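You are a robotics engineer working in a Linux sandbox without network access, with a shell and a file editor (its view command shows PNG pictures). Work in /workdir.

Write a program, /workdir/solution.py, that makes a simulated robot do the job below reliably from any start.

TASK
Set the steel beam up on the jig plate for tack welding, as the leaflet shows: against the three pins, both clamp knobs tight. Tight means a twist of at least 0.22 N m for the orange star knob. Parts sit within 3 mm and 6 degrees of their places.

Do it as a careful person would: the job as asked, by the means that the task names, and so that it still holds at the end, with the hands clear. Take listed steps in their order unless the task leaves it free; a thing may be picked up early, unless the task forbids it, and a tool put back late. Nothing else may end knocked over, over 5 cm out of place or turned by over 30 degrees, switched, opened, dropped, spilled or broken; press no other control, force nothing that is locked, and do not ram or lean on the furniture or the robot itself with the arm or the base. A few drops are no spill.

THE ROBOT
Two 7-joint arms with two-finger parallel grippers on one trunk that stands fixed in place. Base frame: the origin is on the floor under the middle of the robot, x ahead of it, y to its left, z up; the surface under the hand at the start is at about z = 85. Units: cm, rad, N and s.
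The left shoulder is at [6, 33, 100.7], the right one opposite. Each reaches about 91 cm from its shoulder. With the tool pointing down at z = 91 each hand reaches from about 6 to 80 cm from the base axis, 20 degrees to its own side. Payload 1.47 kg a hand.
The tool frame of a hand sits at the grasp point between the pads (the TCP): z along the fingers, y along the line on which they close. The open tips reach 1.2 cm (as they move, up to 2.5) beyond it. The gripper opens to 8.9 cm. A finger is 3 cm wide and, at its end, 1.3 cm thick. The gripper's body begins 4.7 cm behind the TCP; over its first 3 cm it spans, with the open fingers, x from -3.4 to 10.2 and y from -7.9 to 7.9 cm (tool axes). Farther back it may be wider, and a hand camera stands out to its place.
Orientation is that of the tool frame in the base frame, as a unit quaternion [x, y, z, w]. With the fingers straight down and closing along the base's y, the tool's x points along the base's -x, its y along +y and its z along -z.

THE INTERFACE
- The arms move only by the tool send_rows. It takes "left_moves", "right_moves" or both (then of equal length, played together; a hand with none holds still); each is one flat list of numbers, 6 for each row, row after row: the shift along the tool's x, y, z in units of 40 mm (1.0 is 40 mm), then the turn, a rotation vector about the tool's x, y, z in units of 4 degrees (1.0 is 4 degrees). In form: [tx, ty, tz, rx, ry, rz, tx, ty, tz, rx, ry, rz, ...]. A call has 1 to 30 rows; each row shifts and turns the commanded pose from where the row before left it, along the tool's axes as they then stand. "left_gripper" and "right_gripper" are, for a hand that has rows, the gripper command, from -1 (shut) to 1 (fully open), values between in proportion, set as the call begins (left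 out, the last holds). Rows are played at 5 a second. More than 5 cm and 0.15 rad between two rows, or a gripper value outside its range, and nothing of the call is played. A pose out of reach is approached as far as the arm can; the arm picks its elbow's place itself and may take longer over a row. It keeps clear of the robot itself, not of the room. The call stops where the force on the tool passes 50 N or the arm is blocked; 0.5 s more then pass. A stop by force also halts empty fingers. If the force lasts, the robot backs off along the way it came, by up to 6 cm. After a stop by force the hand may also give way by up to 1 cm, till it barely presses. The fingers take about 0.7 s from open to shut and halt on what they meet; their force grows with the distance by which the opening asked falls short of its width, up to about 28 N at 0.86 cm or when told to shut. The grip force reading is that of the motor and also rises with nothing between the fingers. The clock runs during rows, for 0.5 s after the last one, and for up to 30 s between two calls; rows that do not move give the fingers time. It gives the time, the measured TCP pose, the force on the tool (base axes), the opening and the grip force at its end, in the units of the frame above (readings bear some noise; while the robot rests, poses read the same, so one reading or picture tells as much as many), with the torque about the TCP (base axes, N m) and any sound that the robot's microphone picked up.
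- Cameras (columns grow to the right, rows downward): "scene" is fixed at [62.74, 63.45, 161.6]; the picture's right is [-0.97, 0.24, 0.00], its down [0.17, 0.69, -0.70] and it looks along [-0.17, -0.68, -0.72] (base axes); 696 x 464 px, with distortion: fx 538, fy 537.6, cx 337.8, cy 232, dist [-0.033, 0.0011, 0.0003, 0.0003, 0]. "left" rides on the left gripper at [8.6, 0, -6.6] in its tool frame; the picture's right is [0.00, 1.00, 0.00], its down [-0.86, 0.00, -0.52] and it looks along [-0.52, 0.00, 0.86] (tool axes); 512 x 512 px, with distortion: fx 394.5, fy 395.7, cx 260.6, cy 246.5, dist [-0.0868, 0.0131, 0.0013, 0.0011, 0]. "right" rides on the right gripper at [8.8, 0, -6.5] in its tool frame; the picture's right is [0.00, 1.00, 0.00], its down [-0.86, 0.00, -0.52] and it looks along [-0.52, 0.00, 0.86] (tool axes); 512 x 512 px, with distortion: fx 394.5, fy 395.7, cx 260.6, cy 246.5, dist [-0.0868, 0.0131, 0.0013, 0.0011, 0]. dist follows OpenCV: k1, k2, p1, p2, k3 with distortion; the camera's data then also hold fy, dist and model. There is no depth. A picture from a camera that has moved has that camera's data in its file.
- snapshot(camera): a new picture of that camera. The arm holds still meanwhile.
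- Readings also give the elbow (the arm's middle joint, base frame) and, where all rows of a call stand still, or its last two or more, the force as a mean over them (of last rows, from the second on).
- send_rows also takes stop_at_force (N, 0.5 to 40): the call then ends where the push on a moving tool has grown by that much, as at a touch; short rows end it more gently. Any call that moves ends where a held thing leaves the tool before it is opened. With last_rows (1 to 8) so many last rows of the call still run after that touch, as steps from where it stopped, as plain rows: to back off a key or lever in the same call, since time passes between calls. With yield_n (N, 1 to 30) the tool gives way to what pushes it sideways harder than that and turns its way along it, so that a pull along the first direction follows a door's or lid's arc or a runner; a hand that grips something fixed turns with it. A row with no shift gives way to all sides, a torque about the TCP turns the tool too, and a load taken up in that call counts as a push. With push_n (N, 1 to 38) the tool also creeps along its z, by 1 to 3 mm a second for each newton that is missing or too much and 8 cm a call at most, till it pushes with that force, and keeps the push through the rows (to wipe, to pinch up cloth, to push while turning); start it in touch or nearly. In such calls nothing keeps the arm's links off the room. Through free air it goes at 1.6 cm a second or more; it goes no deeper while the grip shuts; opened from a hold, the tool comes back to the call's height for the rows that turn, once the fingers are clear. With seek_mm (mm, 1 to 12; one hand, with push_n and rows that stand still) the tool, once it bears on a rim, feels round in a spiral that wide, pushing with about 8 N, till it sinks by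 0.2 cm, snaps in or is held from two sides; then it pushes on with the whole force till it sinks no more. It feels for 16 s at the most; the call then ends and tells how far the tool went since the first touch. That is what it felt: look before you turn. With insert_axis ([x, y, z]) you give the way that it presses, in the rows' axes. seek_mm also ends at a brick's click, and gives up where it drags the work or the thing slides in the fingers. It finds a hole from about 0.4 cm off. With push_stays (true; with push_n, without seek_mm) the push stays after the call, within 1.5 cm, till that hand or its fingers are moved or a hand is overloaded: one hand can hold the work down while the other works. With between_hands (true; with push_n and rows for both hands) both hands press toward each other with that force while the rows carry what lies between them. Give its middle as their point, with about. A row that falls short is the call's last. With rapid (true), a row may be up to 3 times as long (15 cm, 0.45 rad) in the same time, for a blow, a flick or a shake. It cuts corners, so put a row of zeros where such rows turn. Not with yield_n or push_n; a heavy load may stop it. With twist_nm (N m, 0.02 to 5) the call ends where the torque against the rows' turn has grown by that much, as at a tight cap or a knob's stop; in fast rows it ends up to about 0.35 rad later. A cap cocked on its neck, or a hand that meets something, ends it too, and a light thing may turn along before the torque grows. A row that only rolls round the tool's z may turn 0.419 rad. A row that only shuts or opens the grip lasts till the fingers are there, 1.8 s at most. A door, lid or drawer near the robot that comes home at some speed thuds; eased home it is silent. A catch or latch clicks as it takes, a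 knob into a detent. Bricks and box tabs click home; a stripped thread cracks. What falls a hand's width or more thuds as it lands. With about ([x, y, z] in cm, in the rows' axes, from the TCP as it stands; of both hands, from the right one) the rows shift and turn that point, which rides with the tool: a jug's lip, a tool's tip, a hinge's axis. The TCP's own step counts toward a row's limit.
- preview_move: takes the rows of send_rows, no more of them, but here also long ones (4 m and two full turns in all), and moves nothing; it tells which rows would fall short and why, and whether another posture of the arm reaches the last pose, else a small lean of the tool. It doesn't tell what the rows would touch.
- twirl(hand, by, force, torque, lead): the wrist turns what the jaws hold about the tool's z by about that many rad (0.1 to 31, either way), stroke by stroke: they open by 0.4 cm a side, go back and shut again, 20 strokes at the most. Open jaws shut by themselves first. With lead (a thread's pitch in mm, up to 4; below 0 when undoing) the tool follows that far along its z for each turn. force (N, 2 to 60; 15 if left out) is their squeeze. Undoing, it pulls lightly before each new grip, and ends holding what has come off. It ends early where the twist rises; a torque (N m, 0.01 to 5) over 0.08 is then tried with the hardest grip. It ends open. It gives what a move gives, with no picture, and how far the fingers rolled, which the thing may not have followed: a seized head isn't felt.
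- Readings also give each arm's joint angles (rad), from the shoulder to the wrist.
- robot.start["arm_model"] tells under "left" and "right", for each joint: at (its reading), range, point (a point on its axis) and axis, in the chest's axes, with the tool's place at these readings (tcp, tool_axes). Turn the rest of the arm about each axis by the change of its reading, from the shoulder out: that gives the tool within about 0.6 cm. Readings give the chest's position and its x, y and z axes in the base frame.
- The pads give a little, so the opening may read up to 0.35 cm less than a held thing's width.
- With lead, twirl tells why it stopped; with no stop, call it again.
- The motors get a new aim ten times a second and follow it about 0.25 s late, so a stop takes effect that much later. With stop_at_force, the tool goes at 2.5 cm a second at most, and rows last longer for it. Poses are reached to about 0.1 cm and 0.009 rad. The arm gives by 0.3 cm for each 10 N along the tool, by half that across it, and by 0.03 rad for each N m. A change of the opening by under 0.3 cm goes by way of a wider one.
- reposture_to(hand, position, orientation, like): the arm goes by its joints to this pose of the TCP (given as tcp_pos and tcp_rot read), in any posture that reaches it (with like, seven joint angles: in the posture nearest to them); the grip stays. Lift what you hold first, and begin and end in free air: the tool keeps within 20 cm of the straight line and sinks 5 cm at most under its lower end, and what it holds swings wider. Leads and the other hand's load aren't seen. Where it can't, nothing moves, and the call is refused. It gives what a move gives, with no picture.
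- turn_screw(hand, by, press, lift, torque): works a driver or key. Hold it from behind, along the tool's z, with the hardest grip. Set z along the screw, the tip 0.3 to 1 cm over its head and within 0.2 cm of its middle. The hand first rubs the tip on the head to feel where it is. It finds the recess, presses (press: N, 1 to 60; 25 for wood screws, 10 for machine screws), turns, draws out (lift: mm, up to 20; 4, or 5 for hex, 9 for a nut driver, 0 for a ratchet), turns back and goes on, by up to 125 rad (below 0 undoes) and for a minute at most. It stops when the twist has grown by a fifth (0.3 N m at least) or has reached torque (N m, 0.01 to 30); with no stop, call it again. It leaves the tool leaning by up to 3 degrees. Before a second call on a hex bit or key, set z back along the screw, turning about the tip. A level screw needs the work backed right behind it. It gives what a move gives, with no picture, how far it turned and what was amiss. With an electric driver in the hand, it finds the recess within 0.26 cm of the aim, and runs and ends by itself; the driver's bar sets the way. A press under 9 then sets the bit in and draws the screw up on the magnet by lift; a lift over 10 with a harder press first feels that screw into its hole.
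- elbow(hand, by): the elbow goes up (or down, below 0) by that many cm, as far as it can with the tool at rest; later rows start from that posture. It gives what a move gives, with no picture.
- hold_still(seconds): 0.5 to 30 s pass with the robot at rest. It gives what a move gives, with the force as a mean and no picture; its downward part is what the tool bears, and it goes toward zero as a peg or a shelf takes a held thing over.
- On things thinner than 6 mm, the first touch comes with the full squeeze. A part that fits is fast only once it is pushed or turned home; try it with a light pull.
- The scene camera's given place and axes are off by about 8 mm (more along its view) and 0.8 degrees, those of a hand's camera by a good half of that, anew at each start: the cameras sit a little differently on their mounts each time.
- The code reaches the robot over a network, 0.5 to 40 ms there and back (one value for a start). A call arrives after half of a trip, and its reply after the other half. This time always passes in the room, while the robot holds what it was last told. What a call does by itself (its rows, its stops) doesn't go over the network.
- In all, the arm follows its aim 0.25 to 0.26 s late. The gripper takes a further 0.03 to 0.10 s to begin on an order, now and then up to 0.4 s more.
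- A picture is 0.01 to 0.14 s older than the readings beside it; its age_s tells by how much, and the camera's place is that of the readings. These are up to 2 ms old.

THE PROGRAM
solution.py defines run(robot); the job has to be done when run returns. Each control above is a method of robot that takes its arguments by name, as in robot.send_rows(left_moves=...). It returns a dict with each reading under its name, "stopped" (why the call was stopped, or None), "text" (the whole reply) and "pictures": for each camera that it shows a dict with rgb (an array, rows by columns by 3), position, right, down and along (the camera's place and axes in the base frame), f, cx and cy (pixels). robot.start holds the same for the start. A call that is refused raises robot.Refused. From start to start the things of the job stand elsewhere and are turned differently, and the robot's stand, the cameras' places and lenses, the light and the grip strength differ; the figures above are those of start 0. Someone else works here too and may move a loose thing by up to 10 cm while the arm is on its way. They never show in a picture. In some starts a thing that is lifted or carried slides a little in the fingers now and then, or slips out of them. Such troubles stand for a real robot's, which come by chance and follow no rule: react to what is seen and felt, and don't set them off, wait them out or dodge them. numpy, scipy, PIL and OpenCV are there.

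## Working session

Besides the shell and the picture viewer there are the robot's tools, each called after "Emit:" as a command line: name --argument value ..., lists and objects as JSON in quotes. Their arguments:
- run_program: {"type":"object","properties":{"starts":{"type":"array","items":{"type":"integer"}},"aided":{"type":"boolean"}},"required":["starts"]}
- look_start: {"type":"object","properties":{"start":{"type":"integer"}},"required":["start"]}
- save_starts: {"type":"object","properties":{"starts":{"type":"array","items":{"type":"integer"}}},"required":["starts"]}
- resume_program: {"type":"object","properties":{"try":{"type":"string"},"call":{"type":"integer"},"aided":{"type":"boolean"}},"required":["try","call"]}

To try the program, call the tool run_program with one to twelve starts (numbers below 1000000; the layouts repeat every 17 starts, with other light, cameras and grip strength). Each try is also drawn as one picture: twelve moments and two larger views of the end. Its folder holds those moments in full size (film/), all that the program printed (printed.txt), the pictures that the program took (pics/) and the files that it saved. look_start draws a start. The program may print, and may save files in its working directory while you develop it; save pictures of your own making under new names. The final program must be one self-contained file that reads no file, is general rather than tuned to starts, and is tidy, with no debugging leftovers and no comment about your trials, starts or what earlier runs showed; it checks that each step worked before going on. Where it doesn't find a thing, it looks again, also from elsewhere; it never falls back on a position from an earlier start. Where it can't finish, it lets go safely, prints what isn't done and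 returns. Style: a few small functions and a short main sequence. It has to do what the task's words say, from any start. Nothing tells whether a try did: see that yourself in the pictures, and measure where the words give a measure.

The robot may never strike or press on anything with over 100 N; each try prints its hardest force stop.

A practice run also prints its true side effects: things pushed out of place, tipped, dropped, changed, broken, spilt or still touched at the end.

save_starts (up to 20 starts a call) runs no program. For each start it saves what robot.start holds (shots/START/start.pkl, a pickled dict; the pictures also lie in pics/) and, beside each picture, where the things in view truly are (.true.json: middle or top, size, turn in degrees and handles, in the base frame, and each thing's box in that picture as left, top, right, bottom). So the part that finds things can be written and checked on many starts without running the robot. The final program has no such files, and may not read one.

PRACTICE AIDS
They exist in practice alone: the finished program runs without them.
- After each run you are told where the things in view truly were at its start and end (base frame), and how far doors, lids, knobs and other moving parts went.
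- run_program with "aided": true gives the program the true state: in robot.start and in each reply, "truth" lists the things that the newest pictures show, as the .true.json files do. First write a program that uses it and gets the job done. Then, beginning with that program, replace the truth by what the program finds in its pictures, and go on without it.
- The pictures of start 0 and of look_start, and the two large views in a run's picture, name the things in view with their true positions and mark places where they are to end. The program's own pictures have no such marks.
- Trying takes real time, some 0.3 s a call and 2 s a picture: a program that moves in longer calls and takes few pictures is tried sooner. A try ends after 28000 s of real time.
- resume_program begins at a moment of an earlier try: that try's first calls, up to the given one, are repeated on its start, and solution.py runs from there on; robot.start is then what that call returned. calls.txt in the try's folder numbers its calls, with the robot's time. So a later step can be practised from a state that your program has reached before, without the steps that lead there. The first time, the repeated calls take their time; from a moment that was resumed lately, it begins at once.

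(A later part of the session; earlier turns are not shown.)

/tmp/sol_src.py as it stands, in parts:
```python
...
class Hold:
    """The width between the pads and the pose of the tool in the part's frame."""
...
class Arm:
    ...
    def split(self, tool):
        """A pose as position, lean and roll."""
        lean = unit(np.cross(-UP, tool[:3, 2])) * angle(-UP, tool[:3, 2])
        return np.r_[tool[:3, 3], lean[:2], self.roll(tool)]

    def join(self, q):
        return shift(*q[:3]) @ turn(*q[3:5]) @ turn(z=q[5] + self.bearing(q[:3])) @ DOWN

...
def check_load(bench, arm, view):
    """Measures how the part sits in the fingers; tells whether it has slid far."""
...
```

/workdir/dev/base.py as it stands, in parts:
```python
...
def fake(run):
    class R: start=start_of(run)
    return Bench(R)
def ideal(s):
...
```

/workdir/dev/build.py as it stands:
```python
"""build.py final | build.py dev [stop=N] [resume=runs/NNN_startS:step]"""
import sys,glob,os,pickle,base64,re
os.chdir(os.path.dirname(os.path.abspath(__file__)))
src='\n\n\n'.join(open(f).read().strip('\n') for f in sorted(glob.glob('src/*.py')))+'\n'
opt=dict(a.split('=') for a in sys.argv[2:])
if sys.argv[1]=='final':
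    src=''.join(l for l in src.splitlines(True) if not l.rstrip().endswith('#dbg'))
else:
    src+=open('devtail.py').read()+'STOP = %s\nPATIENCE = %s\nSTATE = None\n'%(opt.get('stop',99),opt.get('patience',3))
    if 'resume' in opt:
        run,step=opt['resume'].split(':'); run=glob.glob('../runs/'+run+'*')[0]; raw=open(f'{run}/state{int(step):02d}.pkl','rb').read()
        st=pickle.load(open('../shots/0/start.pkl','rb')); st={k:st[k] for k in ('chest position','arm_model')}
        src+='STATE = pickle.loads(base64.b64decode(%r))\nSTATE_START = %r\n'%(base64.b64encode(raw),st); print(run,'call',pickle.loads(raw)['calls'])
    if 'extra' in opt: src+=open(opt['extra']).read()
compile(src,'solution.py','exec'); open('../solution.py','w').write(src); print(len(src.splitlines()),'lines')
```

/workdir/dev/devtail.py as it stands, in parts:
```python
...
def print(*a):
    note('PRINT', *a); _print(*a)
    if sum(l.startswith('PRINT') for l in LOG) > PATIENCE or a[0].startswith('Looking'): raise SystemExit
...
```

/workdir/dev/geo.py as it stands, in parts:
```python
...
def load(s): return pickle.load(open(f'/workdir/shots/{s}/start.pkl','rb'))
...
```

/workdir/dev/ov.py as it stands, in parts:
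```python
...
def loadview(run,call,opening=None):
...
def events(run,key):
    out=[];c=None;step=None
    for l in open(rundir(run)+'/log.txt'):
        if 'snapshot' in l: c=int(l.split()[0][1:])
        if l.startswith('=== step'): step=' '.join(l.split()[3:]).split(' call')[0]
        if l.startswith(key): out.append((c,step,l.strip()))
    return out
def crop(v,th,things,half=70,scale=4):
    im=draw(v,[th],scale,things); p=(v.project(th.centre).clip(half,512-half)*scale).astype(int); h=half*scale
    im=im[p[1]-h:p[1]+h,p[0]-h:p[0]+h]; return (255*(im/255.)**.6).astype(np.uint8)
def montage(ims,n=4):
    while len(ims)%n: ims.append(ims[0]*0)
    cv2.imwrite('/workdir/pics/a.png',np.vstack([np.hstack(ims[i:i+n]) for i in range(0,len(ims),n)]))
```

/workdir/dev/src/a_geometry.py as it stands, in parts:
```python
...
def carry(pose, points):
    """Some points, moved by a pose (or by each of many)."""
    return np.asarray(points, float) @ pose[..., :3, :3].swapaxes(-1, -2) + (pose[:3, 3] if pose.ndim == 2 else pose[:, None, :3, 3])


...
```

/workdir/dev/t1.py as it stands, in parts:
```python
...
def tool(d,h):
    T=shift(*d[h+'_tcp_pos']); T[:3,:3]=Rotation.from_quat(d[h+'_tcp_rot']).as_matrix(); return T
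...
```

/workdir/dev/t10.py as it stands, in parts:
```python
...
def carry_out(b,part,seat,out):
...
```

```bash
                onward[1, i], then[1, i] = best_handover(bench, shape, holds[i], takings)
        for _ in range(3):
            via = there + (there + onward).min((1, 2), keepdims=True) + 3
            for i, j in np.argwhere(via.min(0) < onward):
                onward[i, j], then[i, j] = via[:, i, j].min(), spots[via[:, i, j].argmin()]
    if (now + onward).min() == np.inf:
        return *rough_hold(bench, part), part.pose, None
    start, i, j = np.unravel_index((now + onward).argmin(), now.shape)
    taken = best_way_round(bench.arms[i], relief, shape, starts[start], holds[j], 1.7)[1]
    note('plan', shape.name, bench.arms[i].side, (now + onward).min(), 'width', holds[j].width, 'final' * holds[j].final, bench.arms[i].split(taken @ holds[j].tool), type(then[i, j]).__name__)  #dbg
    return bench.arms[i], holds[j], taken, then[i, j]
''')
sub('f_', '''def plan_move(''', '''def straddle(part, relief, tool, band):
    """Centres the hand across the top band of a part and lowers it as far as it can go.

    Gives the pose, the width between the pads and how deep the part is between them.
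    """
    local = carry(inv(tool), part.cloud)
    local = local[abs(local[:, 0]) < 1.5]
    across = local[local[:, 2] < local[:, 2].min() + band, 1]
    width = round(float(np.clip(np.ptp(across), 0.6, 7.6)), 1)
    tool = tool @ shift(y=(across.min() + across.max()) / 2)
    tool = raised(tool, relief.depths(carry(tool, open_hand(width).cloud), 0.2).max() + 0.08)
    x, y, z = carry(inv(tool), part.cloud).T
    return tool, width, (tip_depth(width) - z[(abs(x) < 1.5) & (abs(y) < (width + PLAY) / 2)]).max(initial=0)


def rough_hold(bench, part):
    """The arm and the pinch from above that get the most of an awkwardly lying part between the pads."""
    relief, options = bench.relief(), []
    points = np.vstack([part.centre, part.cloud[::len(part.cloud) // 10]])
    for arm, point in itertools.product(bench.arms, points):
        above = arm.within_reach(arm.join(np.r_[point + 4 * UP, 0, 0, 180]))
        for spin, band in grid(range(-150, 151, 15), (9, 1.5)):
            tool, width, depth = straddle(part, relief, moved(above, -4 * UP) @ turn(z=spin), band)
            if depth > 0.3 and arm.spare_reach(tool) > 0.4:
                cost = (0.1 * width - min(depth, 2) + 0.15 * norm(point - part.centre) + angle(tool[:3, 2], -UP) / 20
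                        + 0.3 * bench.failures * bench.dice.random())
                options.append((cost, arm, Hold(width, inv(part.pose) @ tool, rough=True)))
    if not options:
        raise Trouble(f"there is no way to get hold of the {part.shape.name}")
    note('rough', [(c, a.side, h.width, a.split(part.pose @ h.tool)) for c, a, h in [min(options, key=lambda option: option[0])]])  #dbg
    return min(options, key=lambda option: option[0])[1:]


def plan_move(''')

# ---- handling
between('g_', 'def close_on', 'def grasp', '''def close_on(arm, part, hold, tool):
    """Moves the open fingers over a part and shuts them."""
    touched = arm.go(tool, 0.6, stop_at_force=8)
    if touched and norm((arm.pose - tool)[:3, 3]) > 0.4 and not hold.rough:
        raise Trouble(f"the fingers met something beside the {part.shape.name}")
    for _ in range(2):
        if norm(arm.force) < 4 and not touched and norm((arm.pose - tool)[:3, 3]) > 0.12:
            arm.play([tool])
    if touched:
        arm.slide(0.15 * UP)
    off = inv(tool) @ arm.pose
    arm.set_opening(0)
    note('gripped', off[:3, 3], arm.opening, arm.force, bool(touched))  #dbg
    if arm.opening < 0.25 or (abs(arm.opening - hold.width) > 0.4 and not hold.rough):
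        raise Trouble(f"the fingers did not close on the {part.shape.name}")
    width = round(min(arm.opening, 7.6), 1) if hold.rough else hold.width
    arm.load, arm.hold = part, Hold(width, hold.tool @ shift(off[0, 3], 0, off[2, 3]), rough=hold.rough)


''')
between('g_', 'def check_load', 'def hand_over', '''def slides(view, part, pads, others):
    """The likeliest poses to which a part may have slid and swung between the pads."""
    offsets, found = grid(np.arange(-1.2, 1.3, 0.1), [0], np.arange(-1, 1.9, 0.1)) @ pads[:3, :3].T, []
    for pitch in range(-48, 49, 4):
        swung = Thing(part.shape, pads @ turn(y=pitch) @ inv(pads) @ part.pose)
        points, _, normals = view.trace(swung, others)
        if len(points) > 8:
            scores = view.edge_score(view.project(carry(swung.pose, points) + offsets[:, None]), normals)
            found.append((scores.max(), moved(swung.pose, offsets[scores.argmax()])))
    return [pose for _, pose in sorted(found, key=lambda f: -f[0])[:10]]


def check_load(bench, arm, view):
    """Measures how the part sits in the fingers; tells whether it has slid far."""
    part, pads = arm.load, arm.pose @ shift(z=1.5)
    others = [t for t in bench.things if t is not part]

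    def fitted(pose, handicap):
        seen = Thing(part.shape, pose)
        align([seen], [view], others, IN_HAND, frame=pads, capture=0 if handicap else 6)
        return agreement([seen], [view], others) - handicap, seen

    fits = [fitted(part.pose, 0)]
    if fits[0][0] < 0.55:
        fits += [fitted(pose, 0.1) for pose in slides(view, part, pads, others)]
    score, seen = max(fits, key=lambda f: f[0])
    change = norm(view.project(seen.corners) - view.project(part.corners), axis=1)[view.shows(part.corners)].mean()
    note('load', (inv(arm.pose) @ (seen.pose - part.pose))[:3, 3], np.degrees(rotvec(inv(arm.pose) @ seen.pose @ arm.hold.tool)), 'px', change, bench.score([part], [view]), score)  #dbg
    show(view, bench.things)  #dbg
    if change < 4 or score < 0.35:
        return False
    far = norm(seen.corners - part.corners, axis=1).max() > 0.7
    part.pose, arm.hold = seen.pose, Hold(arm.hold.width, inv(seen.pose) @ arm.pose)
    return far


def lower(arm, pose, beyond=0.5):
    """Lowers the load till it bears on something; tells how far above a pose that is."""
    stopped = arm.slide((pose[2, 3] - arm.load.pose[2, 3] - beyond) * UP, 0.2, stop_at_force=7)
    note('lower', arm.load.pose[:3, 3] - pose[:3, 3], arm.force, bool(stopped))  #dbg
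    return arm.load.pose[2, 3] - pose[2, 3]


def lay_down(bench, arm, spot):
    """Lays the load on a spot, gently."""
    part = arm.load
    spot = best_way_round(arm, bench.relief(part), part.shape, spot, arm.hold, 1)[1]
    note('lay down', carry(inv(bench.board.pose), spot[:3, 3]), arm.split(spot @ arm.hold.tool))  #dbg
    bench.travel(arm, raised(spot, arm.hold.room + 0.8) @ arm.hold.tool)
    if arm is bench.left and not arm.hold.rough:
        check_load(bench, arm, arm.look())
    arm.go(raised(spot, 1) @ arm.hold.tool, 0.5, stop_at_force=7) or lower(arm, spot, 4)
    let_go(arm)
    part.pose = shift(*(part.pose - spot)[:2, 3]) @ spot


def put_away(bench, arm):
    """Lays the load anywhere on the board, as flat as the hold allows."""
    shape, relief, as_it_is = arm.load.shape, bench.relief(arm.load), [shift(*-arm.load.pose[:3, 3]) @ arm.load.pose]
    for rests, lift in ((HANDLING[shape].rests, 0), (as_it_is, 0.2), (as_it_is, 2))[arm.hold.rough:]:
        spots = [raised(spot, lift) for spot in free_spots(bench, relief, shape, rests, 30)]
        costs = [best_way_round(arm, relief, shape, spot, arm.hold, 1)[0] for spot in spots]
        if min(costs, default=np.inf) < np.inf:
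            return lay_down(bench, arm, spots[np.argmin(costs)])
    arm.slide(-15 * UP, 0.5, stop_at_force=7)
    return let_go(arm)


''')
between('g_', 'def fetch', None, '''def fetch(bench, part, seat):
    """Gets a part into the left hand, held so that it can be set on its seat."""
    for _ in range(6):
        arm, hold, taken, then = plan_move(bench, part, seat)
        if arm is bench.right:
            bench.park(bench.left)
        take(bench, arm, part, hold, taken)
        if hold.rough:
            put_away(bench, arm)
        elif then is None:
            return
        elif isinstance(then, Handover):
            return hand_over(bench, then)
        else:
            lay_down(bench, arm, then)
        if arm is bench.right:
            bench.park(arm)
        if not examine(bench, part):
            break
    raise Trouble(f"the {part.shape.name} does not lie as it should")
''')
sub('g_', '''    arm.go(raised(spot, 1) @ arm.hold.tool, 0.5, stop_at_force=7) or lower(arm, spot, 4)
''', '''    if not arm.go(raised(spot, 1) @ arm.hold.tool, 0.5, stop_at_force=7):
        lower(arm, spot, 4)
''')
sub('c_', '''    def best_offset(self, pixels, normals, reach):
        """The shift in the picture that lays an outline best on the edges there."""
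        offsets = grid(*[np.arange(-reach, reach + 1, 1.5)] * 2)
        nx, ny = normals.T
        found = sample(self.edges, pixels + offsets[:, None])
        score = (found * np.c_[nx * nx - ny * ny, 2 * nx * ny]).sum(2).mean(1)
        return offsets[np.argmax(score - 0.02 * norm(offsets, axis=1) / reach)]
''', '''    def edge_score(self, outlines, normals):
        """How well each of many outlines, all with the same normals, lies on the edges of the picture."""
        nx, ny = normals.T
        return (sample(self.edges, outlines) * np.c_[nx * nx - ny * ny, 2 * nx * ny]).sum((1, 2)) / (len(normals) + 6)

    def best_offset(self, pixels, normals, reach):
        """The shift in the picture that lays an outline best on the edges there."""
        offsets = grid(*[np.arange(-reach, reach + 1, 1.5)] * 2)
        return offsets[np.argmax(self.edge_score(pixels + offsets[:, None], normals) - 0.02 * norm(offsets, axis=1) / reach)]
''')

# ---- plate
between('h_', 'BEAM = ', 'def pulled', '''def needed_tools():
    """For each step with little choice of holds, the tool poses in the plate's frame of which one must be in reach."""
    return [np.concatenate([raised(step.place, HANDLING[step.shape].entries[0] + 0.4) @ step.shape.symmetries @ hold.tool
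                            for hold in holds_from_above(HANDLING[step.shape]) if angle(hold.tool[:3, 2], -UP) < 27])
            for step in STEPS if step.shape not in (PIN, POST, KNOB)]


NEEDED = [tools[tools[:, 2, 2] < 0] for tools in needed_tools()]


def shortfall(arm, plates, wanted):
    """For poses of the plate, by how much the tool poses that the job needs lack some spare reach, in all."""
    return sum((wanted - arm.spare_reach(plates[..., None, :, :] @ tools).max(-1)).clip(0) for tools in NEEDED)


''')
between('h_', 'def plate_margins', 'def draw_plate_near', '''def plate_margins(bench, plates):
    """How much room the plate has beyond the needed toward the board, the other things near it and the bench's edge."""
    rim = carry(shift(z=-0.5), edge_points([rectangle((-12.5, 12.5), (-10, 10), 0)], 1.5)[0])
    points = carry(plates, rim).reshape(-1, 3)
    top, leaflet = bench.scenery
    near = [t for t in (bench.board, leaflet, *bench.loose()) if t.corners[:, 2].min() < plates[0, 2, 3] - 1.6]
    margins = [depth_outside(points, t.solids).reshape(len(plates), -1).min(1) - 1.2 for t in near]
    inside = carry(inv(top.pose), plates[:, :3, 3])[:, 1] - top.shape.corners[:, 1].min()
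    return np.array(margins + [inside - 7.5])


def plan_pull(bench):
    """The first of the few pulls on the studs that best bring the work within the left arm's reach."""
    arm, allowed = bench.left, plate_margins(bench, bench.plate.pose[None]).clip(max=0)

    def drawbacks(plates):
        margins = plate_margins(bench, plates)
        return 4 * shortfall(arm, plates, 1.2) + 0.4 * (2.4 - margins[0]).clip(0) + 100 * (margins < allowed).any(0)

    pulls = [(stud, length * way) for stud in STUDS for length in (1.5, 3, 5) for way in circle(1, 0, sides=18)]
    front, best = [(0.0, bench.plate.pose, None)], (drawbacks(bench.plate.pose[None])[0], None)
    for _ in range(4):
        tries = [(cost + 0.5 + 0.15 * norm(pull), pulled(plate, stud, pull), first or (stud, pull))
                 for cost, plate, first in front for stud, pull in pulls
                 if max(norm((carry(plate, (*stud, 0)) + s * pull - arm.shoulder)[:2]) for s in (0, 1)) < 80]
        if not tries:
            break
        plates = np.array([t[1] for t in tries])
        costs = np.array([t[0] for t in tries]) + drawbacks(plates)
        order = np.argsort(costs)
        _, distinct = np.unique(plates[order][:, :2, [0, 3]].dot(np.diag([12, 1])).round(), axis=0, return_index=True)
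        front = [tries[i] for i in order[np.sort(distinct)[:14]] if costs[i] < 100]
        if costs[order[0]] < best[0]:
            best = (costs[order[0]], tries[order[0]][2])
    return best[1]


def behind_stud(arm, foot, pull):
    """The pose of the shut hand just behind a stud, with a finger's back toward it."""
    way, hand = unit(pull), hand_shape(0.0).cloud
    tools = [shift(*foot - 2.3 * way + 3.5 * UP) @ turn(z=np.degrees(np.arctan2(way[1], way[0])) + side) @ DOWN
             for side in (90, -90)]
    tool = min(tools, key=lambda t: abs(arm.roll(t) - 180) + 0.2 * abs(arm.roll(t) - arm.roll(arm.pose)))
    for offset in (3 * UP - way, pull + way):
        tool = moved(arm.within_reach(moved(tool, offset), foot + offset + 2.5 * UP), -offset)
    tool = raised(tool, foot[2] + 0.9 - carry(tool, hand)[:, 2].min())
    low = carry(tool, hand) - foot
    return moved(tool, -way * ((low[low[:, 2] < STUD_TOP + 0.5] @ way).max() + 1.05))


def pull_stud(bench, stud, pull):
    """Pushes a stud along with the shut fingers, making up for what the arm gives."""
    arm, way = bench.left, unit(pull)
    tool = behind_stud(arm, carry(bench.plate.pose, (*stud, 0)), pull)
    bench.travel(arm, raised(tool, 4.5), 0)
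    if not arm.go(tool, 0.6, stop_at_force=8):
        start, sent = arm.pose, 0
        for _ in range(3):
            left_to_go = pull + 0.6 * way - (arm.pose - start)[:3, 3]
            if norm(left_to_go) < 0.4 or arm.slide(left_to_go, 0.5):
                break
            sent += left_to_go
        arm.slide((arm.pose - start)[:3, 3] - sent - 0.8 * way if norm(arm.force) > 15 else -0.8 * way, 0.6)
        note('pushed', arm.force, (arm.pose - start)[:3, 3])  #dbg
    arm.go(raised(arm.pose, 5), 2)


''')
sub('h_', '''    """Draws the plate toward the left arm till the arm can work on it with the tool upright."""
    for _ in range(12):''', '''    """Draws the plate toward the left arm, if it must, till the arm can set all the parts in."""
    for _ in range(8):''')
EOF
python e2.py
cat > src/i_job.py <<'EOF'
# ---------------------------------------------------------------- setting the parts in

OFF_THE_PINS = np.array([0.4, -0.4, 0])
LEAD = 0.125  # of the studs' thread, per turn
SNUG, TIGHT = 0.12, 0.36  # N m


def follow_jig(bench, view):
    """Corrects the places of the plate and of the beam on it from a new view."""
    if not follow(bench, [bench.plate] + bench.fitted(PIN, POST, STRAP, KNOB), [view], RESTING * 0.1, 0):
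        raise Trouble("the jig plate is not where it was")
    beam = bench.fitted(WIDE, *ON_BEAM)
    if beam and not follow(bench, beam, [view], RESTING * 0.1, 0):
        follow(bench, beam, [view], RESTING, 40)


def line_up(arm, pose):
    """Comes down on a pose in short steps, each of which takes out what the arm's friction left over."""
    for height in (0.85, 0.55, 0.3, 0.2, 0.15):
        tool = arm.within_reach(raised(pose, height) @ arm.hold.tool)
        touched = arm.play(arm.way(arm.pose, tool, 0.5) if arm.pose[2, 3] - tool[2, 3] > 1 else [tool], stop_at_force=7)
        if touched or (height < 0.6 and norm((arm.load.pose - pose)[:2, 3]) < 0.06):
            break
    note('lined up', arm.load.pose[:3, 3] - pose[:3, 3], np.degrees(rotvec(arm.load.pose @ inv(pose))), bool(touched))  #dbg
    return not touched


def bring(bench, step):
    """Carries the load over its seat and lines it up just short of going in; gives the seat, turned as the load is."""
    arm, entries = bench.left, HANDLING[step.shape].entries
    for _ in range(3):
        poses, costs = seat_stances(arm, bench.relief(arm.load), step.shape, bench.seat(step), [arm.hold])
        if costs.min() == np.inf:
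            raise Trouble(f"the {step.shape.name} cannot be set in as it is held")
        way_round = shift(*OFF_THE_PINS * (step.shape is WIDE)) @ inv(bench.seat(step)) @ poses[costs.argmin()]
        bench.travel(arm, raised(bench.seat(step) @ way_round, entries[0] + 1.3) @ arm.hold.tool)
        view = arm.look()
        follow_jig(bench, view)
        if not check_load(bench, arm, view):
            break
    seat = bench.seat(step) @ way_round
    all(line_up(arm, raised(seat, entry)) for entry in entries)
    return seat


def push_down(arm, **seek):
    arm.play([arm.pose] * (3 if seek else 8), push_n=10, insert_axis=(-arm.pose[2, :3]).tolist(), **seek)
    note('push', seek, arm.load.pose[:3, 3], arm.force)  #dbg


def goes_in(arm, seat):
    """Lowers the load into its seat, pushing and feeling for the way in if need be.

    Over the beam, which lies loose, it feels by lifting and coming down a little aside.
    """
    handling, on_beam = HANDLING[arm.load.shape], arm.load.shape in ON_BEAM
    goal, start = raised(seat, handling.short + 0.5 * bool(handling.short)), arm.pose
    aside = unit(start[:3, 0] * [1, 1, 0])
    for offset in (0, 0.15, -0.15, 0.3, -0.3, 0.45, -0.45) if on_beam else (0, 0):
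        if lower(arm, goal) < handling.slack:
            return True
        if offset:
            arm.slide(0.4 * UP)
            arm.go(moved(start, offset * aside + 0.2 * UP), 0.3, stop_at_force=7)
        elif on_beam:
            push_down(arm)
        else:
            push_down(arm, seek_mm=4)
    return lower(arm, goal) < handling.slack


def insert(bench, step):
    arm = bench.left
    for _ in range(2):
        if goes_in(arm, bring(bench, step)):
            return
        arm.go(raised(arm.pose, HANDLING[step.shape].entries[0] + 0.5), 0.5, stop_at_force=25)
    raise Trouble(f"the {step.shape.name} does not go in")


def slide_to_pins(bench):
    """Slides the beam, by the held part, against the two side pins and then against the end pin."""
    arm, plate = bench.left, bench.plate.pose
    arm.slide(0.1 * UP)
    for direction in ((0, 1, 0), (-1, 0, 0)):
        way = plate[:3, :3] @ direction
        left_to_go = ((plate @ BEAM)[:3, 3] - arm.load.pose[:3, 3]) @ way
        stopped = arm.slide(way * (max(left_to_go, 0) + 0.5), 0.1, stop_at_force=10)
        note('slide', (inv(plate) @ arm.load.pose)[:3, 3], arm.force, bool(stopped))  #dbg


def beam_is_home(bench):
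    return mismatch(WIDE, bench.fitted(WIDE)[0].pose, bench.plate.pose @ BEAM) < 0.2


def push_beam_home(bench):
    """Takes the beam by its web, turns it square and slides it back against the pins."""
    arm, web, hold = bench.left, bench.fitted(WEB)[0], holds_for(WEB)[0]
    grasp(bench, arm, web, hold, best_way_round(arm, bench.relief(web), WEB, web.pose, hold, 0)[1])
    square = min(bench.plate.pose @ shift(*OFF_THE_PINS) @ BEAM @ WEB.symmetries, key=lambda p: norm(p - web.pose))
    arm.go(raised(square, web.pose[2, 3] - square[2, 3]) @ arm.hold.tool, 0.3, stop_at_force=20)
    slide_to_pins(bench)
    let_go(arm)
    for part in bench.fitted(WIDE, *ON_BEAM):
        part.pose = bench.plate.pose @ part.step.place


def screw(stud, degrees):
    """The motion of a knob that is turned clockwise on a stud."""
    return about(stud, turn(z=-degrees)) @ shift(z=-LEAD * degrees / 360)


def stroke(arm, stud, degrees, per_row, torque):
    """Turns the held knob till the twist has grown by some torque; tells how far it went and whether the twist did."""
    start = arm.pose
    stopped = arm.play([screw(stud, degrees * share) @ start for share in eased(degrees / per_row)], twist_nm=torque)
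    note('stroke', (heading(start @ inv(arm.pose)) + 20) % 360 - 20, arm.load.pose[:3, 3] - stud, arm.force, arm.torque, arm.opening, stopped)  #dbg
    return (heading(start @ inv(arm.pose)) + 20) % 360 - 20, bool(stopped)


def tighten(bench, seat):
    """Runs the held knob down its stud, stroke by stroke, till the wrist feels it tight."""
    arm, stud, knob = bench.left, seat[:3, 3], bench.left.load
    first = shift(*stud[:2], knob.pose[2, 3]) @ turn(z=heading(knob.pose))
    span = 60 * max(1, sixths(stances(arm, bench.relief(knob), first @ PIN.symmetries, [arm.hold], 0))[0, 0])
    turned, snug = 0, False
    while turned < 10 * 360:
        went = 0
        if not snug:
            went, snug = stroke(arm, stud, span, 7.5, SNUG)
        if snug and went < span - 5:
            stroke(arm, stud, span - went, 2.0, TIGHT - abs(arm.torque[2]))
        if abs(arm.torque[2]) > TIGHT - 0.06:
            return
        turned += span
        arm.set_opening(arm.hold.width + PLAY)
        first = raised(first, max(-LEAD * span / 360, stud[2] - first[2, 3]))
        arm.play([first @ turn(z=-span * (1 - share)) @ arm.hold.tool for share in eased(span / 7.5)])
        arm.set_opening(0)
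    raise Trouble("the star knob does not get tight")


def set_in(bench, step):
    """Sets the held part into its place, and lets go of it."""
    arm = bench.left
    if step.shape in (WIDE, KNOB):
        lower(arm, bring(bench, step))
    else:
        insert(bench, step)
    if step.shape in (WIDE, WEB):
        slide_to_pins(bench)
    try:
        if step.shape is KNOB:
            tighten(bench, bench.seat(step))
    finally:
        let_go(arm)


def sits(bench, part, seat, views):
    """Tells whether some views show a part on its seat, and notes its pose if so."""
    guesses = [seat @ turn(z=a) for a in range(0, 60, 5)] if part.shape is KNOB else [seat]
    others = [t for t in bench.things if t is not part]
    seen = max((Thing(part.shape, guess) for guess in guesses), key=lambda guess: agreement([guess], views, others))
    align([seen], views, others, LOOSE * 0.2)
    off, score = inv(seat) @ seen.pose, agreement([seen], views, others)
    note('confirm', part.shape.name, off[:3, 3], np.degrees(rotvec(off)), score)  #dbg
    show(views[0], others + [seen])  #dbg
    if score < 0.42 or norm(off[:3, 3]) > 0.3 or angle(off[:3, 2], UP) > 6:
        return False
    part.pose = seat @ turn(z=heading(off) * (part.shape in (KNOB, STRAP)))
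    return True


def confirm(bench, part, step):
    """Checks that a part sits in its place: from where the hand is, and from two sides if that leaves doubt."""
    view = bench.left.look()
    follow_jig(bench, view)
    if not sits(bench, part, bench.seat(step), [view]):
        if not sits(bench, part, bench.seat(step), bench.views_of(part.centre, 17 + part.shape.radius, (110, 250))):
            raise Trouble(f"the {part.shape.name} does not sit in its place")
    part.step = step


def retighten(bench, knob, step):
    """Grips a knob that stands on its stud, and tightens it."""
    arm, holds = bench.left, list(holds_from_above(HANDLING[KNOB]))
    poses, costs = (table[::4] for table in seat_stances(arm, bench.relief(knob), KNOB, knob.pose, holds))
    i, j = np.unravel_index(costs.argmin(), costs.shape)
    grasp(bench, arm, knob, holds[j], poses[i])
    try:
        tighten(bench, bench.seat(step))
    finally:
        let_go(arm)
    knob.step = step


def fit(bench, step):
    """Does one step of the leaflet."""
    seat = bench.seat(step)
    part = bench.at_work = min((p for p in bench.loose() if p.shape is step.shape), key=lambda p: norm((p.pose - seat)[:3, 3]))
    off = inv(seat) @ part.pose
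    if step.shape is KNOB and norm(off[:2, 3]) < 0.3 and off[2, 3] < 1 and angle(off[:3, 2], UP) < 8:
        return retighten(bench, part, step)
    if mismatch(step.shape, seat, part.pose) > 0.3 or bench.failures > 2:
        fetch(bench, part, seat)
        set_in(bench, step)
    return confirm(bench, part, step)


# ---------------------------------------------------------------- the job

def free_hands(bench):
    """Lays down what the hands hold, and opens them."""
    for arm in bench.arms:
        for _ in range(2):
            with contextlib.suppress(Trouble):
                if arm.load and not arm.load.step and arm.opening > 0.25:
                    put_away(bench, arm)
        arm.load = None
        arm.set_opening(min(arm.opening + PLAY, 8.9))


def recover(bench):
    """Frees the hands, and finds the jig, the board and the part that gave trouble anew."""
    free_hands(bench)
    if bench.at_work in bench.loose():
        bench.parts.remove(bench.at_work)
    bench.park(bench.right)
    relocate_jig(bench)
    relocate_board(bench)


def advance(bench, step):
    """Does what must come before a step, one thing at a time, and then the step."""
    if bench.missing():
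        search_bench(bench, (bench.at_work or bench.plate).centre)
    elif shortfall(bench.left, bench.plate.pose, 0.5) and not bench.fitted(POST) and (pull := plan_pull(bench)):
        note('pull', pull, 'expect', pulled(bench.plate.pose, *pull)[:3, 3], heading(pulled(bench.plate.pose, *pull)))  #dbg
        pull_stud(bench, *pull)
        relocate_jig(bench)
    elif bench.fitted(WEB) and not bench.fitted(KNOB) and not beam_is_home(bench):
        relocate_jig(bench)
        note('beam off', (inv(bench.plate.pose @ BEAM) @ bench.fitted(WIDE)[0].pose)[:3, 3], heading(inv(bench.plate.pose) @ bench.fitted(WIDE)[0].pose))  #dbg
        if bench.fitted(WEB) and not beam_is_home(bench):
            push_beam_home(bench)
            relocate_jig(bench)
    else:
        fit(bench, step)


def work_through(bench):
    """Takes the steps in their order, going back to any that has come undone, and recovers from trouble."""
    tries, failures, troubled = collections.Counter(), collections.Counter(), False
    while bench.to_do():
        step = bench.to_do()[0]
        tries[step], bench.failures = tries[step] + 1, failures[step]
        if tries[step] > 30 or failures[step] > 8:
            raise Trouble(f"the {step.shape.name} could not be set in")
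        try:
            recover(bench) if troubled else advance(bench, step)
            troubled = False
        except Trouble as trouble:
            print(f"Trying again: {trouble}.")
            failures[step], troubled = failures[step] + 1, True


def check_work(bench):
    """Takes a last look at the jig from two sides."""
    views = relocate(bench, bench.plate, bench.fitted(*HOLDERS), 27)
    follow(bench, bench.fitted(WIDE, *ON_BEAM), views, RESTING * 0.3, 8)
    note('final', [bench.score([part], views) for part in bench.parts], mismatch(WIDE, bench.fitted(WIDE)[0].pose, bench.plate.pose @ BEAM))  #dbg
    if mismatch(WIDE, bench.fitted(WIDE)[0].pose, bench.plate.pose @ BEAM) > 0.3:
        raise Trouble("the beam has moved off the pins")


def prepare(bench):
    """Finds everything, starting afresh after trouble."""
    for _ in range(3):
        try:
            return survey(bench)
        except Trouble as trouble:
            print(f"Looking again: {trouble}.")
    raise Trouble("the things for the job were not all found")


def run(robot):
    bench = Bench(robot)
    try:
        prepare(bench)
        work_through(bench)
        check_work(bench)
        print("The beam is set up against the pins and both knobs are tight.")
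    except (Trouble, robot.Refused) as trouble:
        print(f"Stopped: {trouble}.", *(f"The {step.shape.name} is not set in." for step in bench.to_do()))
    with contextlib.suppress(Trouble, robot.Refused):
        free_hands(bench)
        bench.park(bench.left)
EOF
python - <<'EOF'
from sub import *
between('h_','def draw_plate_near',None,'')
sub('a_','import contextlib\n','import collections\nimport contextlib\n')
sub('d_','''        self.force = np.array(reply[self.side + "_force"])
''','''        self.force, self.torque = np.array(reply[self.side + "_force"]), np.array(reply[self.side + "_wrist_torque"])
''')
sub('e_','''        self.plate = self.board = None
''','''        self.plate = self.board = self.at_work = None
''')
sub('devtail.py','(t.shape.name, t.pose, t.fitted) for','(t.shape.name, t.pose, bool(t.step)) for',
'(t.shape.name, t.pose, t.fitted, t.shape.corners)','(t.shape.name, t.pose, t.step and STEPS.index(t.step), t.shape.corners)',
't[1], t[2])','t[1], None if t[2] is None else STEPS[t[2]])',
'''def fit(bench, *step):
    i = [k for k, s in enumerate(STEPS) if s[2] is step[2]][0]
    if STATE and i < STATE['step']: return
    note('=== step', i, step[0].name, 'call', SPY.calls, 't', SPY.t, 'cpu', time.process_time()); save_state(bench, i)
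    if i >= STOP: raise SystemExit
    return _fit(bench, *step)''','''def fit(bench, step):
    i = STEPS.index(step)
    note('=== step', i, step.shape.name, 'call', SPY.calls, 't', SPY.t, 'cpu', time.process_time())
    if not bench.failures: save_state(bench, i)
    if i >= STOP: raise SystemExit
    return _fit(bench, step)''')
EOF
cat > t10.py <<'EOF'
from base import *
import base; base.note=lambda *a:0
def carry_out(b,part,seat,out):
    for n in range(6):
        arm,hold,taken,then=plan_move(b,part,seat); tool=taken@hold.tool
        out.append('%s%.0f'%(arm.side[0] if then is not None else '',angle(-UP,tool[:3,2])))
        if hold.rough: out.append('ROUGH'); return
        if then is None:
            if part.shape is KNOB: out.append('x%d'%sixths(stances(b.left,b.relief(part),seat@PIN.symmetries,[hold],1.1)).max())
            return
        if isinstance(then,Handover): out.append('HO'); return
        part.pose=then; out.append('>(%.0f,%.0f)'%tuple((inv(b.board.pose)@then)[:2,3]))
    out.append('LOOP')
def drag(b,out):
    for k in range(12):
        sp=shortfall(b.left,b.plate.pose,.5)
        if not sp: break
        p=plan_pull(b)
        if p is None: break
        t=behind_stud(b.left,carry(b.plate.pose,(*p[0],0)),p[1])
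        b.plate.pose=pulled(b.plate.pose,*p); out.append('%d:%.1f/%.0f'%(p[0][0],norm(p[1]),angle(t[:3,2],-UP)))
    return sp
if __name__=='__main__':
  for s in map(int,sys.argv[1:]):
    b=ideal(s); t0=time.time(); out=[]; P0=b.plate.pose
    sp=drag(b,out)
    L=inv(P0)@b.plate.pose
    print(s,' '.join(out),'short %.1f'%sp,'moved %.1f %.0f'%(norm(L[:2,3]),heading(L)),'gap %.1f'%(plate_margins(b,b.plate.pose[None])[0,0]+1.2),'%.0fs'%(time.time()-t0),end=' | '); t0=time.time(); out=[]
    for step in STEPS:
        seat=b.seat(step); shape=step.shape
        part=min([p for p in b.loose() if p.shape is shape],key=lambda p:norm((p.pose-seat)[:3,3]))
        o=[]
        try: carry_out(b,part,seat,o)
        except Trouble as e: o.append('FAIL')
        out.append(shape.name.split()[-1][:2]+':'+''.join(o))
        part.pose,part.step=seat,step
    print(' '.join(out),'%.0fs'%(time.time()-t0),flush=True)
EOF
export OMP_NUM_THREADS=1; (python t10.py 0 1 2 3 4 5 6 7 > /tmp/a.txt 2>&1 & python t10.py 8 9 10 11 12 13 14 15 > /tmp/b.txt 2>&1; wait); cat /tmp/a.txt /tmp/b.txt
```

```text
0  short 0.0 moved 0.0 -0 gap 4.0 0s | pi:14 pi:7 pi:7 fl:0 we:0 gu:14 gu:7 po:0 po:20 st:0 st:0 kn:0x4 kn:0x4 fl:0 10s
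1  short 0.0 moved 0.0 0 gap 3.4 0s | pi:0 pi:0 pi:0 fl:0 we:0 gu:7 gu:7 po:7 po:0 st:0 st:0 kn:0x4 kn:0x4 fl:0 6s
2 5:5.0/3 -5:3.0/7 short 0.0 moved 6.5 -4 gap 3.5 5s | pi:20 pi:7 pi:20 fl:r0>(-3,9)0 we:14 gu:26 gu:7 po:0 po:0 st:0 st:0 kn:0x4 kn:0x4 fl:7 11s
3 5:3.0/0 short 0.0 moved 2.3 -7 gap 3.9 4s | pi:14 pi:7 pi:14 fl:0 we:14 gu:14 gu:7 po:0 po:0 st:0 st:0 kn:0x4 kn:0x4 fl:7 7s
4 -5:5.0/15 5:5.0/3 short 0.0 moved 8.2 -2 gap 4.4 7s | pi:14 pi:7 pi:14 fl:r0>(-6,-11)0 we:17 gu:26 gu:26 po:0 po:0 st:0 st:7 kn:0x4 kn:0x4 fl:7 9s
5 -5:3.0/29 5:3.0/0 short 0.0 moved 4.7 -3 gap 3.6 5s | pi:7 pi:0 pi:20 fl:r0>(-6,-11)0 we:9 gu:26 gu:26 po:26 po:7 st:r7>(8,6)24 st:0 kn:20x1 kn:0x4 fl:0 13s
6  short 0.0 moved 0.0 0 gap 4.4 0s | pi:0 pi:0 pi:0 fl:r0HO we:0 gu:14 gu:14 po:20 po:20 st:r7>(-5,-7)1 st:r7>(7,6)6 kn:14x2 kn:14x1 fl:0 19s
7  short 0.0 moved 0.0 0 gap 3.2 0s | pi:0 pi:0 pi:0 fl:0 we:0 gu:7 gu:14 po:0 po:14 st:0 st:14 kn:0x4 kn:14x2 fl:0 5s
8 -5:5.0/18 5:5.0/1 short 0.0 moved 8.1 -0 gap 3.3 5s | pi:14 pi:7 pi:14 fl:r0>(-6,-11)0 we:14 gu:20 gu:14 po:0 po:0 st:0 st:0 kn:0x4 kn:0x4 fl:7 12s
9  short 0.0 moved 0.0 -0 gap 2.7 0s | pi:0 pi:0 pi:0 fl:r0>(-3,9)0 we:0 gu:7 gu:7 po:20 po:20 st:r7>(-6,6)6 st:r7>(-9,4)6 kn:14x2 kn:14x1 fl:0 22s
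10 5:3.0/0 short 0.0 moved 2.5 -6 gap 2.5 3s | pi:20 pi:7 pi:14 fl:r0>(-3,9)0 we:14 gu:20 gu:7 po:0 po:0 st:0 st:0 kn:0x4 kn:0x4 fl:7 9s
11  short 0.0 moved 0.0 0 gap 6.3 0s | pi:0 pi:0 pi:0 fl:0 we:0 gu:7 gu:7 po:0 po:14 st:0 st:0 kn:0x4 kn:0x4 fl:0 6s
12  short 0.0 moved 0.0 0 gap 4.6 0s | pi:7 pi:0 pi:0 fl:0 we:0 gu:7 gu:7 po:14 po:0 st:0 st:0 kn:0x4 kn:0x4 fl:0 6s
13  short 0.0 moved 0.0 -0 gap 5.5 0s | pi:0 pi:0 pi:0 fl:0 we:0 gu:7 gu:7 po:7 po:0 st:0 st:0 kn:0x4 kn:0x4 fl:0 7s
14 5:1.5/0 short 0.0 moved 1.2 -4 gap 3.6 3s | pi:20 pi:7 pi:20 fl:0 we:14 gu:26 gu:7 po:0 po:14 st:0 st:0 kn:7x2 kn:0x4 fl:7 6s
15  short 0.0 moved 0.0 -0 gap 4.0 0s | pi:14 pi:0 pi:14 fl:0 we:0 gu:14 gu:7 po:0 po:0 st:0 st:0 kn:0x4 kn:0x4 fl:0 6s
```

```bash
cd /workdir/dev; cat drops.py; cat t24.py; cat ov.py
```

```text
"""own physics model: where do parts end when let go on the way to the jig? -> drops.pkl"""
from base import *
import base, mujoco; base.note=lambda *a:0
def quat(T): q=Rotation.from_matrix(T[:3,:3]).as_quat(); return '%f %f %f %f'%(q[3],*q[:3])
def geoms(shape,key,assets):
    out=''
    if shape in (PIN,POST):
        for r,z0,z1 in [(0.7,-1.4,0)]+list(shape.rounds[1:]): out+=f'<geom type="cylinder" size="{r/100} {(z1-z0)/200}" pos="0 0 {(z0+z1)/200}"/>'
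        return out
    for i,bl in enumerate(shape.blocks):
        n=f'{key}_{i}'; assets.append(f'<mesh name="{n}" vertex="{" ".join("%f"%v for v in (bl/100).ravel())}"/>')
        out+=f'<geom type="mesh" mesh="{n}" {"density=%r"%"1300" if shape is KNOB and i==1 else ""}/>'
    return out
def drop(b,part,pose,vel,rng):
    assets=[]; body=''
    for k,t in enumerate(b.things+b.scenery):
        T=pose if t is part else t.pose
        body+=f'<body pos="{" ".join(map(str,T[:3,3]/100))}" quat="{quat(T)}">{"<freejoint/>" if t is part else ""}{geoms(t.shape,"m%d"%k,assets)}</body>'
    m=mujoco.MjModel.from_xml_string(f'<mujoco><option timestep="0.001" cone="elliptic"/><default><geom density="7800" condim="6" friction="0.5 0.002 0.0002" solref="0.004 0.8"/></default><asset>{"".join(assets)}</asset><worldbody>{body}</worldbody></mujoco>')
    d=mujoco.MjData(m); d.qvel[:3]=vel/100; d.qvel[3:]=rng.normal(0,2.5,3)
    mujoco.mj_step(m,d,2500)
    T=shift(*d.qpos[:3]*100); T[:3,:3]=Rotation.from_quat(np.roll(d.qpos[3:7],-1)).as_matrix(); return T
def near(b):
    for k in range(12):
        p=shortfall(b.left,b.plate.pose,.75) and plan_pull(b)
        if not p: break
        b.plate.pose=pulled(b.plate.pose,*p)
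if __name__=='__main__':
    rng=np.random.default_rng(0); cases=[]
    for s in range(16):
        b=ideal(s); near(b)
        for i,(shape,sup,place) in enumerate(STEPS):
            seat=(b.plate if sup is PLATE else b.fitted(sup)[0]).pose@place
            part=min([p for p in b.loose() if p.shape is shape],key=lambda p:norm(p.centre-b.plate.centre)); rel=b.relief(part)
            goal=min(seat@shape.symmetries,key=lambda g:norm((g-part.pose)[:3,:3])); a,g=raised(part.pose,2),raised(goal,max(HANDLING[shape].entry+1.3,HANDLING[shape].over))
            fs=np.linspace(0,1,20); rv=rotvec(g@inv(a))
            path=[shift(*(a[:3,3]*(1-f)+g[:3,3]*f))@twist([0,0,0,*rv*f])@shift(*-a[:3,3])@a for f in fs]
            lift=np.array([rel.depths(carry(p,shape.cloud),1.2).max()+1.2 for p in path]).clip(0); ap=abs(np.subtract.outer(*[np.arange(20)]*2))
            lift=(lift-(ap-1).clip(0)).max(1)
            for n in range(2):
                k=rng.integers(0,19); T=drop(b,part,raised(path[k],lift[k]),unit((g-a)[:3,3])*8,rng)
                cases.append(dict(s=s,step=i,index=b.parts.index(part),pose=T,seat=seat,plate=b.plate.pose.copy(),parts=[(p.pose.copy(),p.fitted) for p in b.parts]))
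            part.pose,part.fitted=seat,True
    pickle.dump(cases,open('drops.pkl','wb'))
    for shape in HANDLING:
        cs=[c for c in cases if STEPS[c['step']][0] is shape]
        t=np.array([angle(c['pose'][:3,2],UP) for c in cs]); z=np.array([carry(c['pose'],shape.corners)[:,2].min() for c in cs])
        print(shape.name,np.histogram(t,[0,3,12,45,80,100,135,165,181])[0],'on bench',((z<85.5)&(z>84)).sum(),'fell',(z<84).sum())
from ov import *
ims=[]
for run,pat in (('018_start28','heel'),('016_start12','locating'),('018_start30','locating')):
    for c,step,l in events(run,'load'):
        if pat in step and float(l.split('px')[1].split()[0])>5:
            v,th=loadview(run,c); part=min(th[2:],key=lambda t:norm(t.centre-v.tool[:3,3])); ims.append(crop(v,part,th,90,2)); print(run,c,l)
            tr=pickle.load(open(f'{rundir(run)}/o{c:03d}.pkl','rb')).get('truth')
            if tr:
                t=min(tr,key=lambda t:norm(np.array(t['centre'])-part.centre)); print(t, part.centre)
montage(ims,3)
from base import *
SH={s.name:s for s in (PLATE,BOARD,*HOLDERS)}
def loadview(run,call,opening=None):
    d=pickle.load(open(f'{rundir(run)}/o{call:03d}.pkl','rb'))
    if opening is None:
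        import re
        w=None
        for l in open(rundir(run)+'/log.txt'):
            m=re.match(r' +#(\d+) t',l)
            if m and int(m[1])>call: break
            if m: w=float(re.search(r' w([\d.-]+) ',l)[1])
        opening=w
    v=View(picture(run,call),d['mount'],d['tool'],opening); v.opening=opening
    return v,[Thing(SH[n],p,f) for n,p,f in d['things']]
def events(run,key):
    out=[];c=None;step=None
    for l in open(rundir(run)+'/log.txt'):
        if 'snapshot' in l: c=int(l.split()[0][1:])
        if l.startswith('=== step'): step=' '.join(l.split()[3:]).split(' call')[0]
        if l.startswith(key): out.append((c,step,l.strip()))
    return out
def crop(v,th,things,half=70,scale=4):
    im=draw(v,[th],scale,things); p=(v.project(th.centre).clip(half,512-half)*scale).astype(int); h=half*scale
    im=im[p[1]-h:p[1]+h,p[0]-h:p[0]+h]; return (255*(im/255.)**.6).astype(np.uint8)
def montage(ims,n=4):
    while len(ims)%n: ims.append(ims[0]*0)
    cv2.imwrite('/workdir/pics/a.png',np.vstack([np.hstack(ims[i:i+n]) for i in range(0,len(ims),n)]))
```

```bash
cd /workdir/dev; export OMP_NUM_THREADS=1; cat > t26.py <<'EOF'
"""check_load on logged views"""
from ov import *
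import base, builtins
ims=[]
def one(run,c):
    v,th=loadview(run,c); part=min(th[2:],key=lambda t:norm(t.centre-v.tool[:3,3]))
    b=fake(run); b.plate,b.board,b.parts=th[0],th[1],th[2:]; arm=b.left; arm.pose=v.tool; arm.load=part; arm.hold=Hold(1,inv(part.pose)@v.tool)
    t0=time.time(); print(run,c,part.shape.name,end=' '); far=check_load(b,arm,v); print('   ',far,'%.1fs'%(time.time()-t0)); ims.append(crop(v,part,th,90,2))
for c in (295,308,321): one('018_start28',c)
for run in ('018_start27','018_start30','018_start31','018_start32','018_start19','018_start20'):
    for c,step,l in events(run,'load'):
        if float(l.split()[-1])<0.55 or float(l.split('px')[1].split()[0])>4: print('old',l); one(run,c)
montage(ims[:12],4)
EOF
python t26.py 2>&1 | cut -c1-170
```

```text
018_start28 295 heel post load [-1.15 -0.01  1.37] [  0.02 -28.79   0.02] px 23.768953030787824 0.06360655325560334 0.49570128044503914
    True 0.7s
018_start28 308 heel post load [-0.3   0.01 -0.14] [  0.03 -36.01   0.04] px 26.34763427084973 0.1261789076616256 0.5254639300303968
    True 0.7s
018_start28 321 heel post load [-2.06 -0.01  1.34] [  0.01 -43.36   0.  ] px 31.71742440653068 0.19671948712809142 0.547988130689775
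    True 0.7s
old load [-0.06 -0.    0.34] [ 0.01  1.54 -0.  ] px 5.34 0.22 0.67
018_start30 84 locating pin load [-0.06 -0.    0.34] [ 0.01  1.54 -0.  ] px 5.3399074931629364 0.22357358654500062 0.6747703100681007
    False 0.0s
old load [0.06 0.   0.12] [-0.02 -0.71 -0.  ] px 4.14 0.35 0.68
018_start30 166 heel post load [0.06 0.   0.12] [-0.02 -0.71 -0.  ] px 4.1434756245153075 0.3500607247502237 0.681831064456934
    False 0.0s
old load [ 0.04 -0.04 -0.07] [ 0.06  0.91 -0.06] px 1.14 0.21 0.51
018_start31 158 gusset load [ 0.04 -0.04 -0.07] [ 0.06  0.91 -0.06] px 1.135867309054605 0.21382806012130262 0.5118149344538713
    False 0.7s
old load [ 0.06 -0.05  0.03] [-0.    0.12 -0.24] px 4.43 0.53 0.81
018_start31 277 narrow flange load [ 0.06 -0.05  0.03] [-0.    0.12 -0.24] px 4.434195239243201 0.5319409412073359 0.8127769599229256
    False 0.1s
```

View /workdir/pics/a.png

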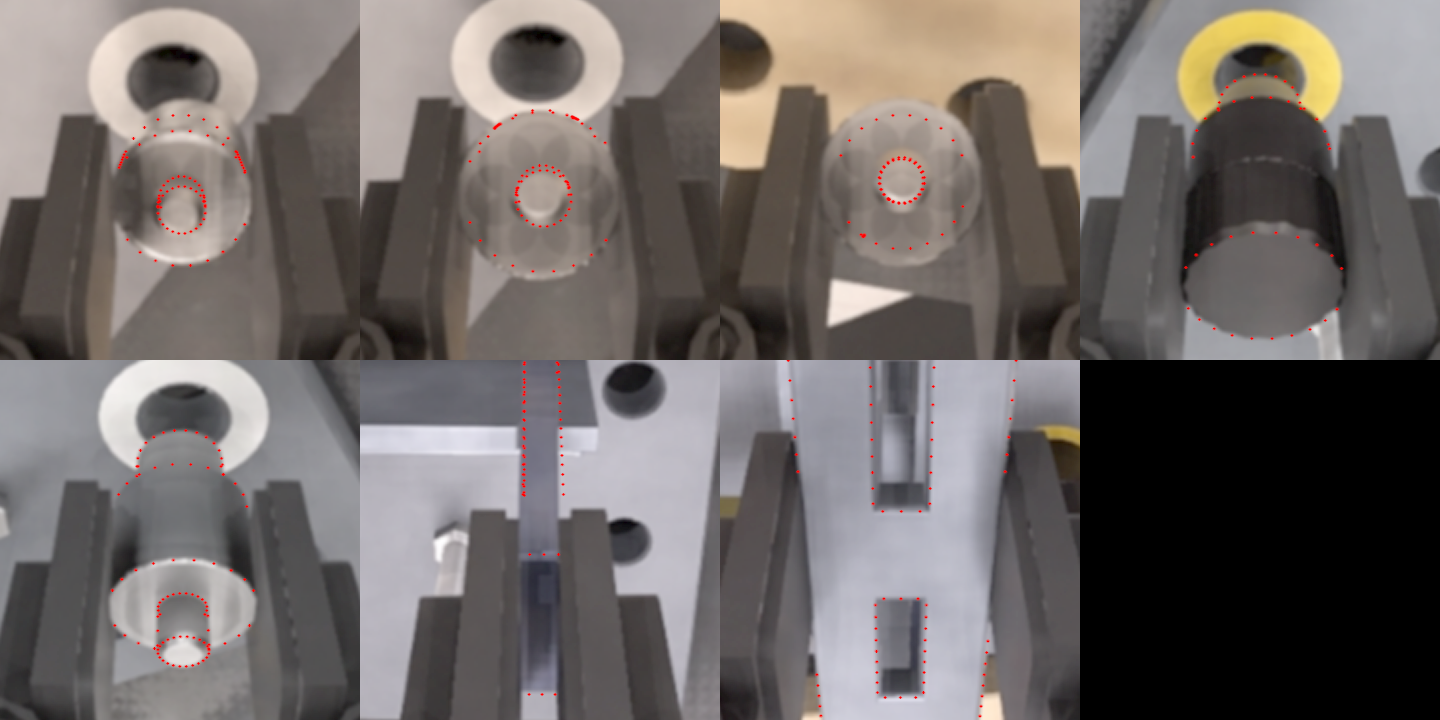

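```bash
cd /workdir/dev; export OMP_NUM_THREADS=1; cat > t22.py <<'EOF'
"""routes from simulated drops"""
from base import *
import base; base.note=lambda *a:0
from t10 import carry_out
CASES=pickle.load(open('drops.pkl','rb'))
def scene(c):
    b=ideal(c['s']); b.plate.pose=c['plate']
    for p,(pose,f) in zip(b.parts,c['parts']): p.pose,p.step=pose,f or None
    part=b.parts[c['index']]; part.pose=c['pose']; return b,part
if __name__=='__main__':
    ks=eval(sys.argv[1])
    for k in ks:
        c=CASES[k]
        if c['pose'][2,3]<84: continue
        b,part=scene(c); o=[]; t0=time.time()
        head='%d %d %s b%s p%s up%s'%(k,c['s'],part.shape.name,carry(inv(b.board.pose),part.centre).round(1),carry(inv(b.plate.pose),part.centre)[:2].round(1),part.pose[2,:3].round(1))
        try: carry_out(b,part,c['seat'],o)
        except Trouble as e: o.append('FAIL')
        print(head,' '.join(o),'%.0fs'%(time.time()-t0),flush=True)
EOF
nohup python t22.py "range(0,448)" > /tmp/t22.txt 2>&1 &
python build.py dev patience=8
```

```text
2003 lines
```

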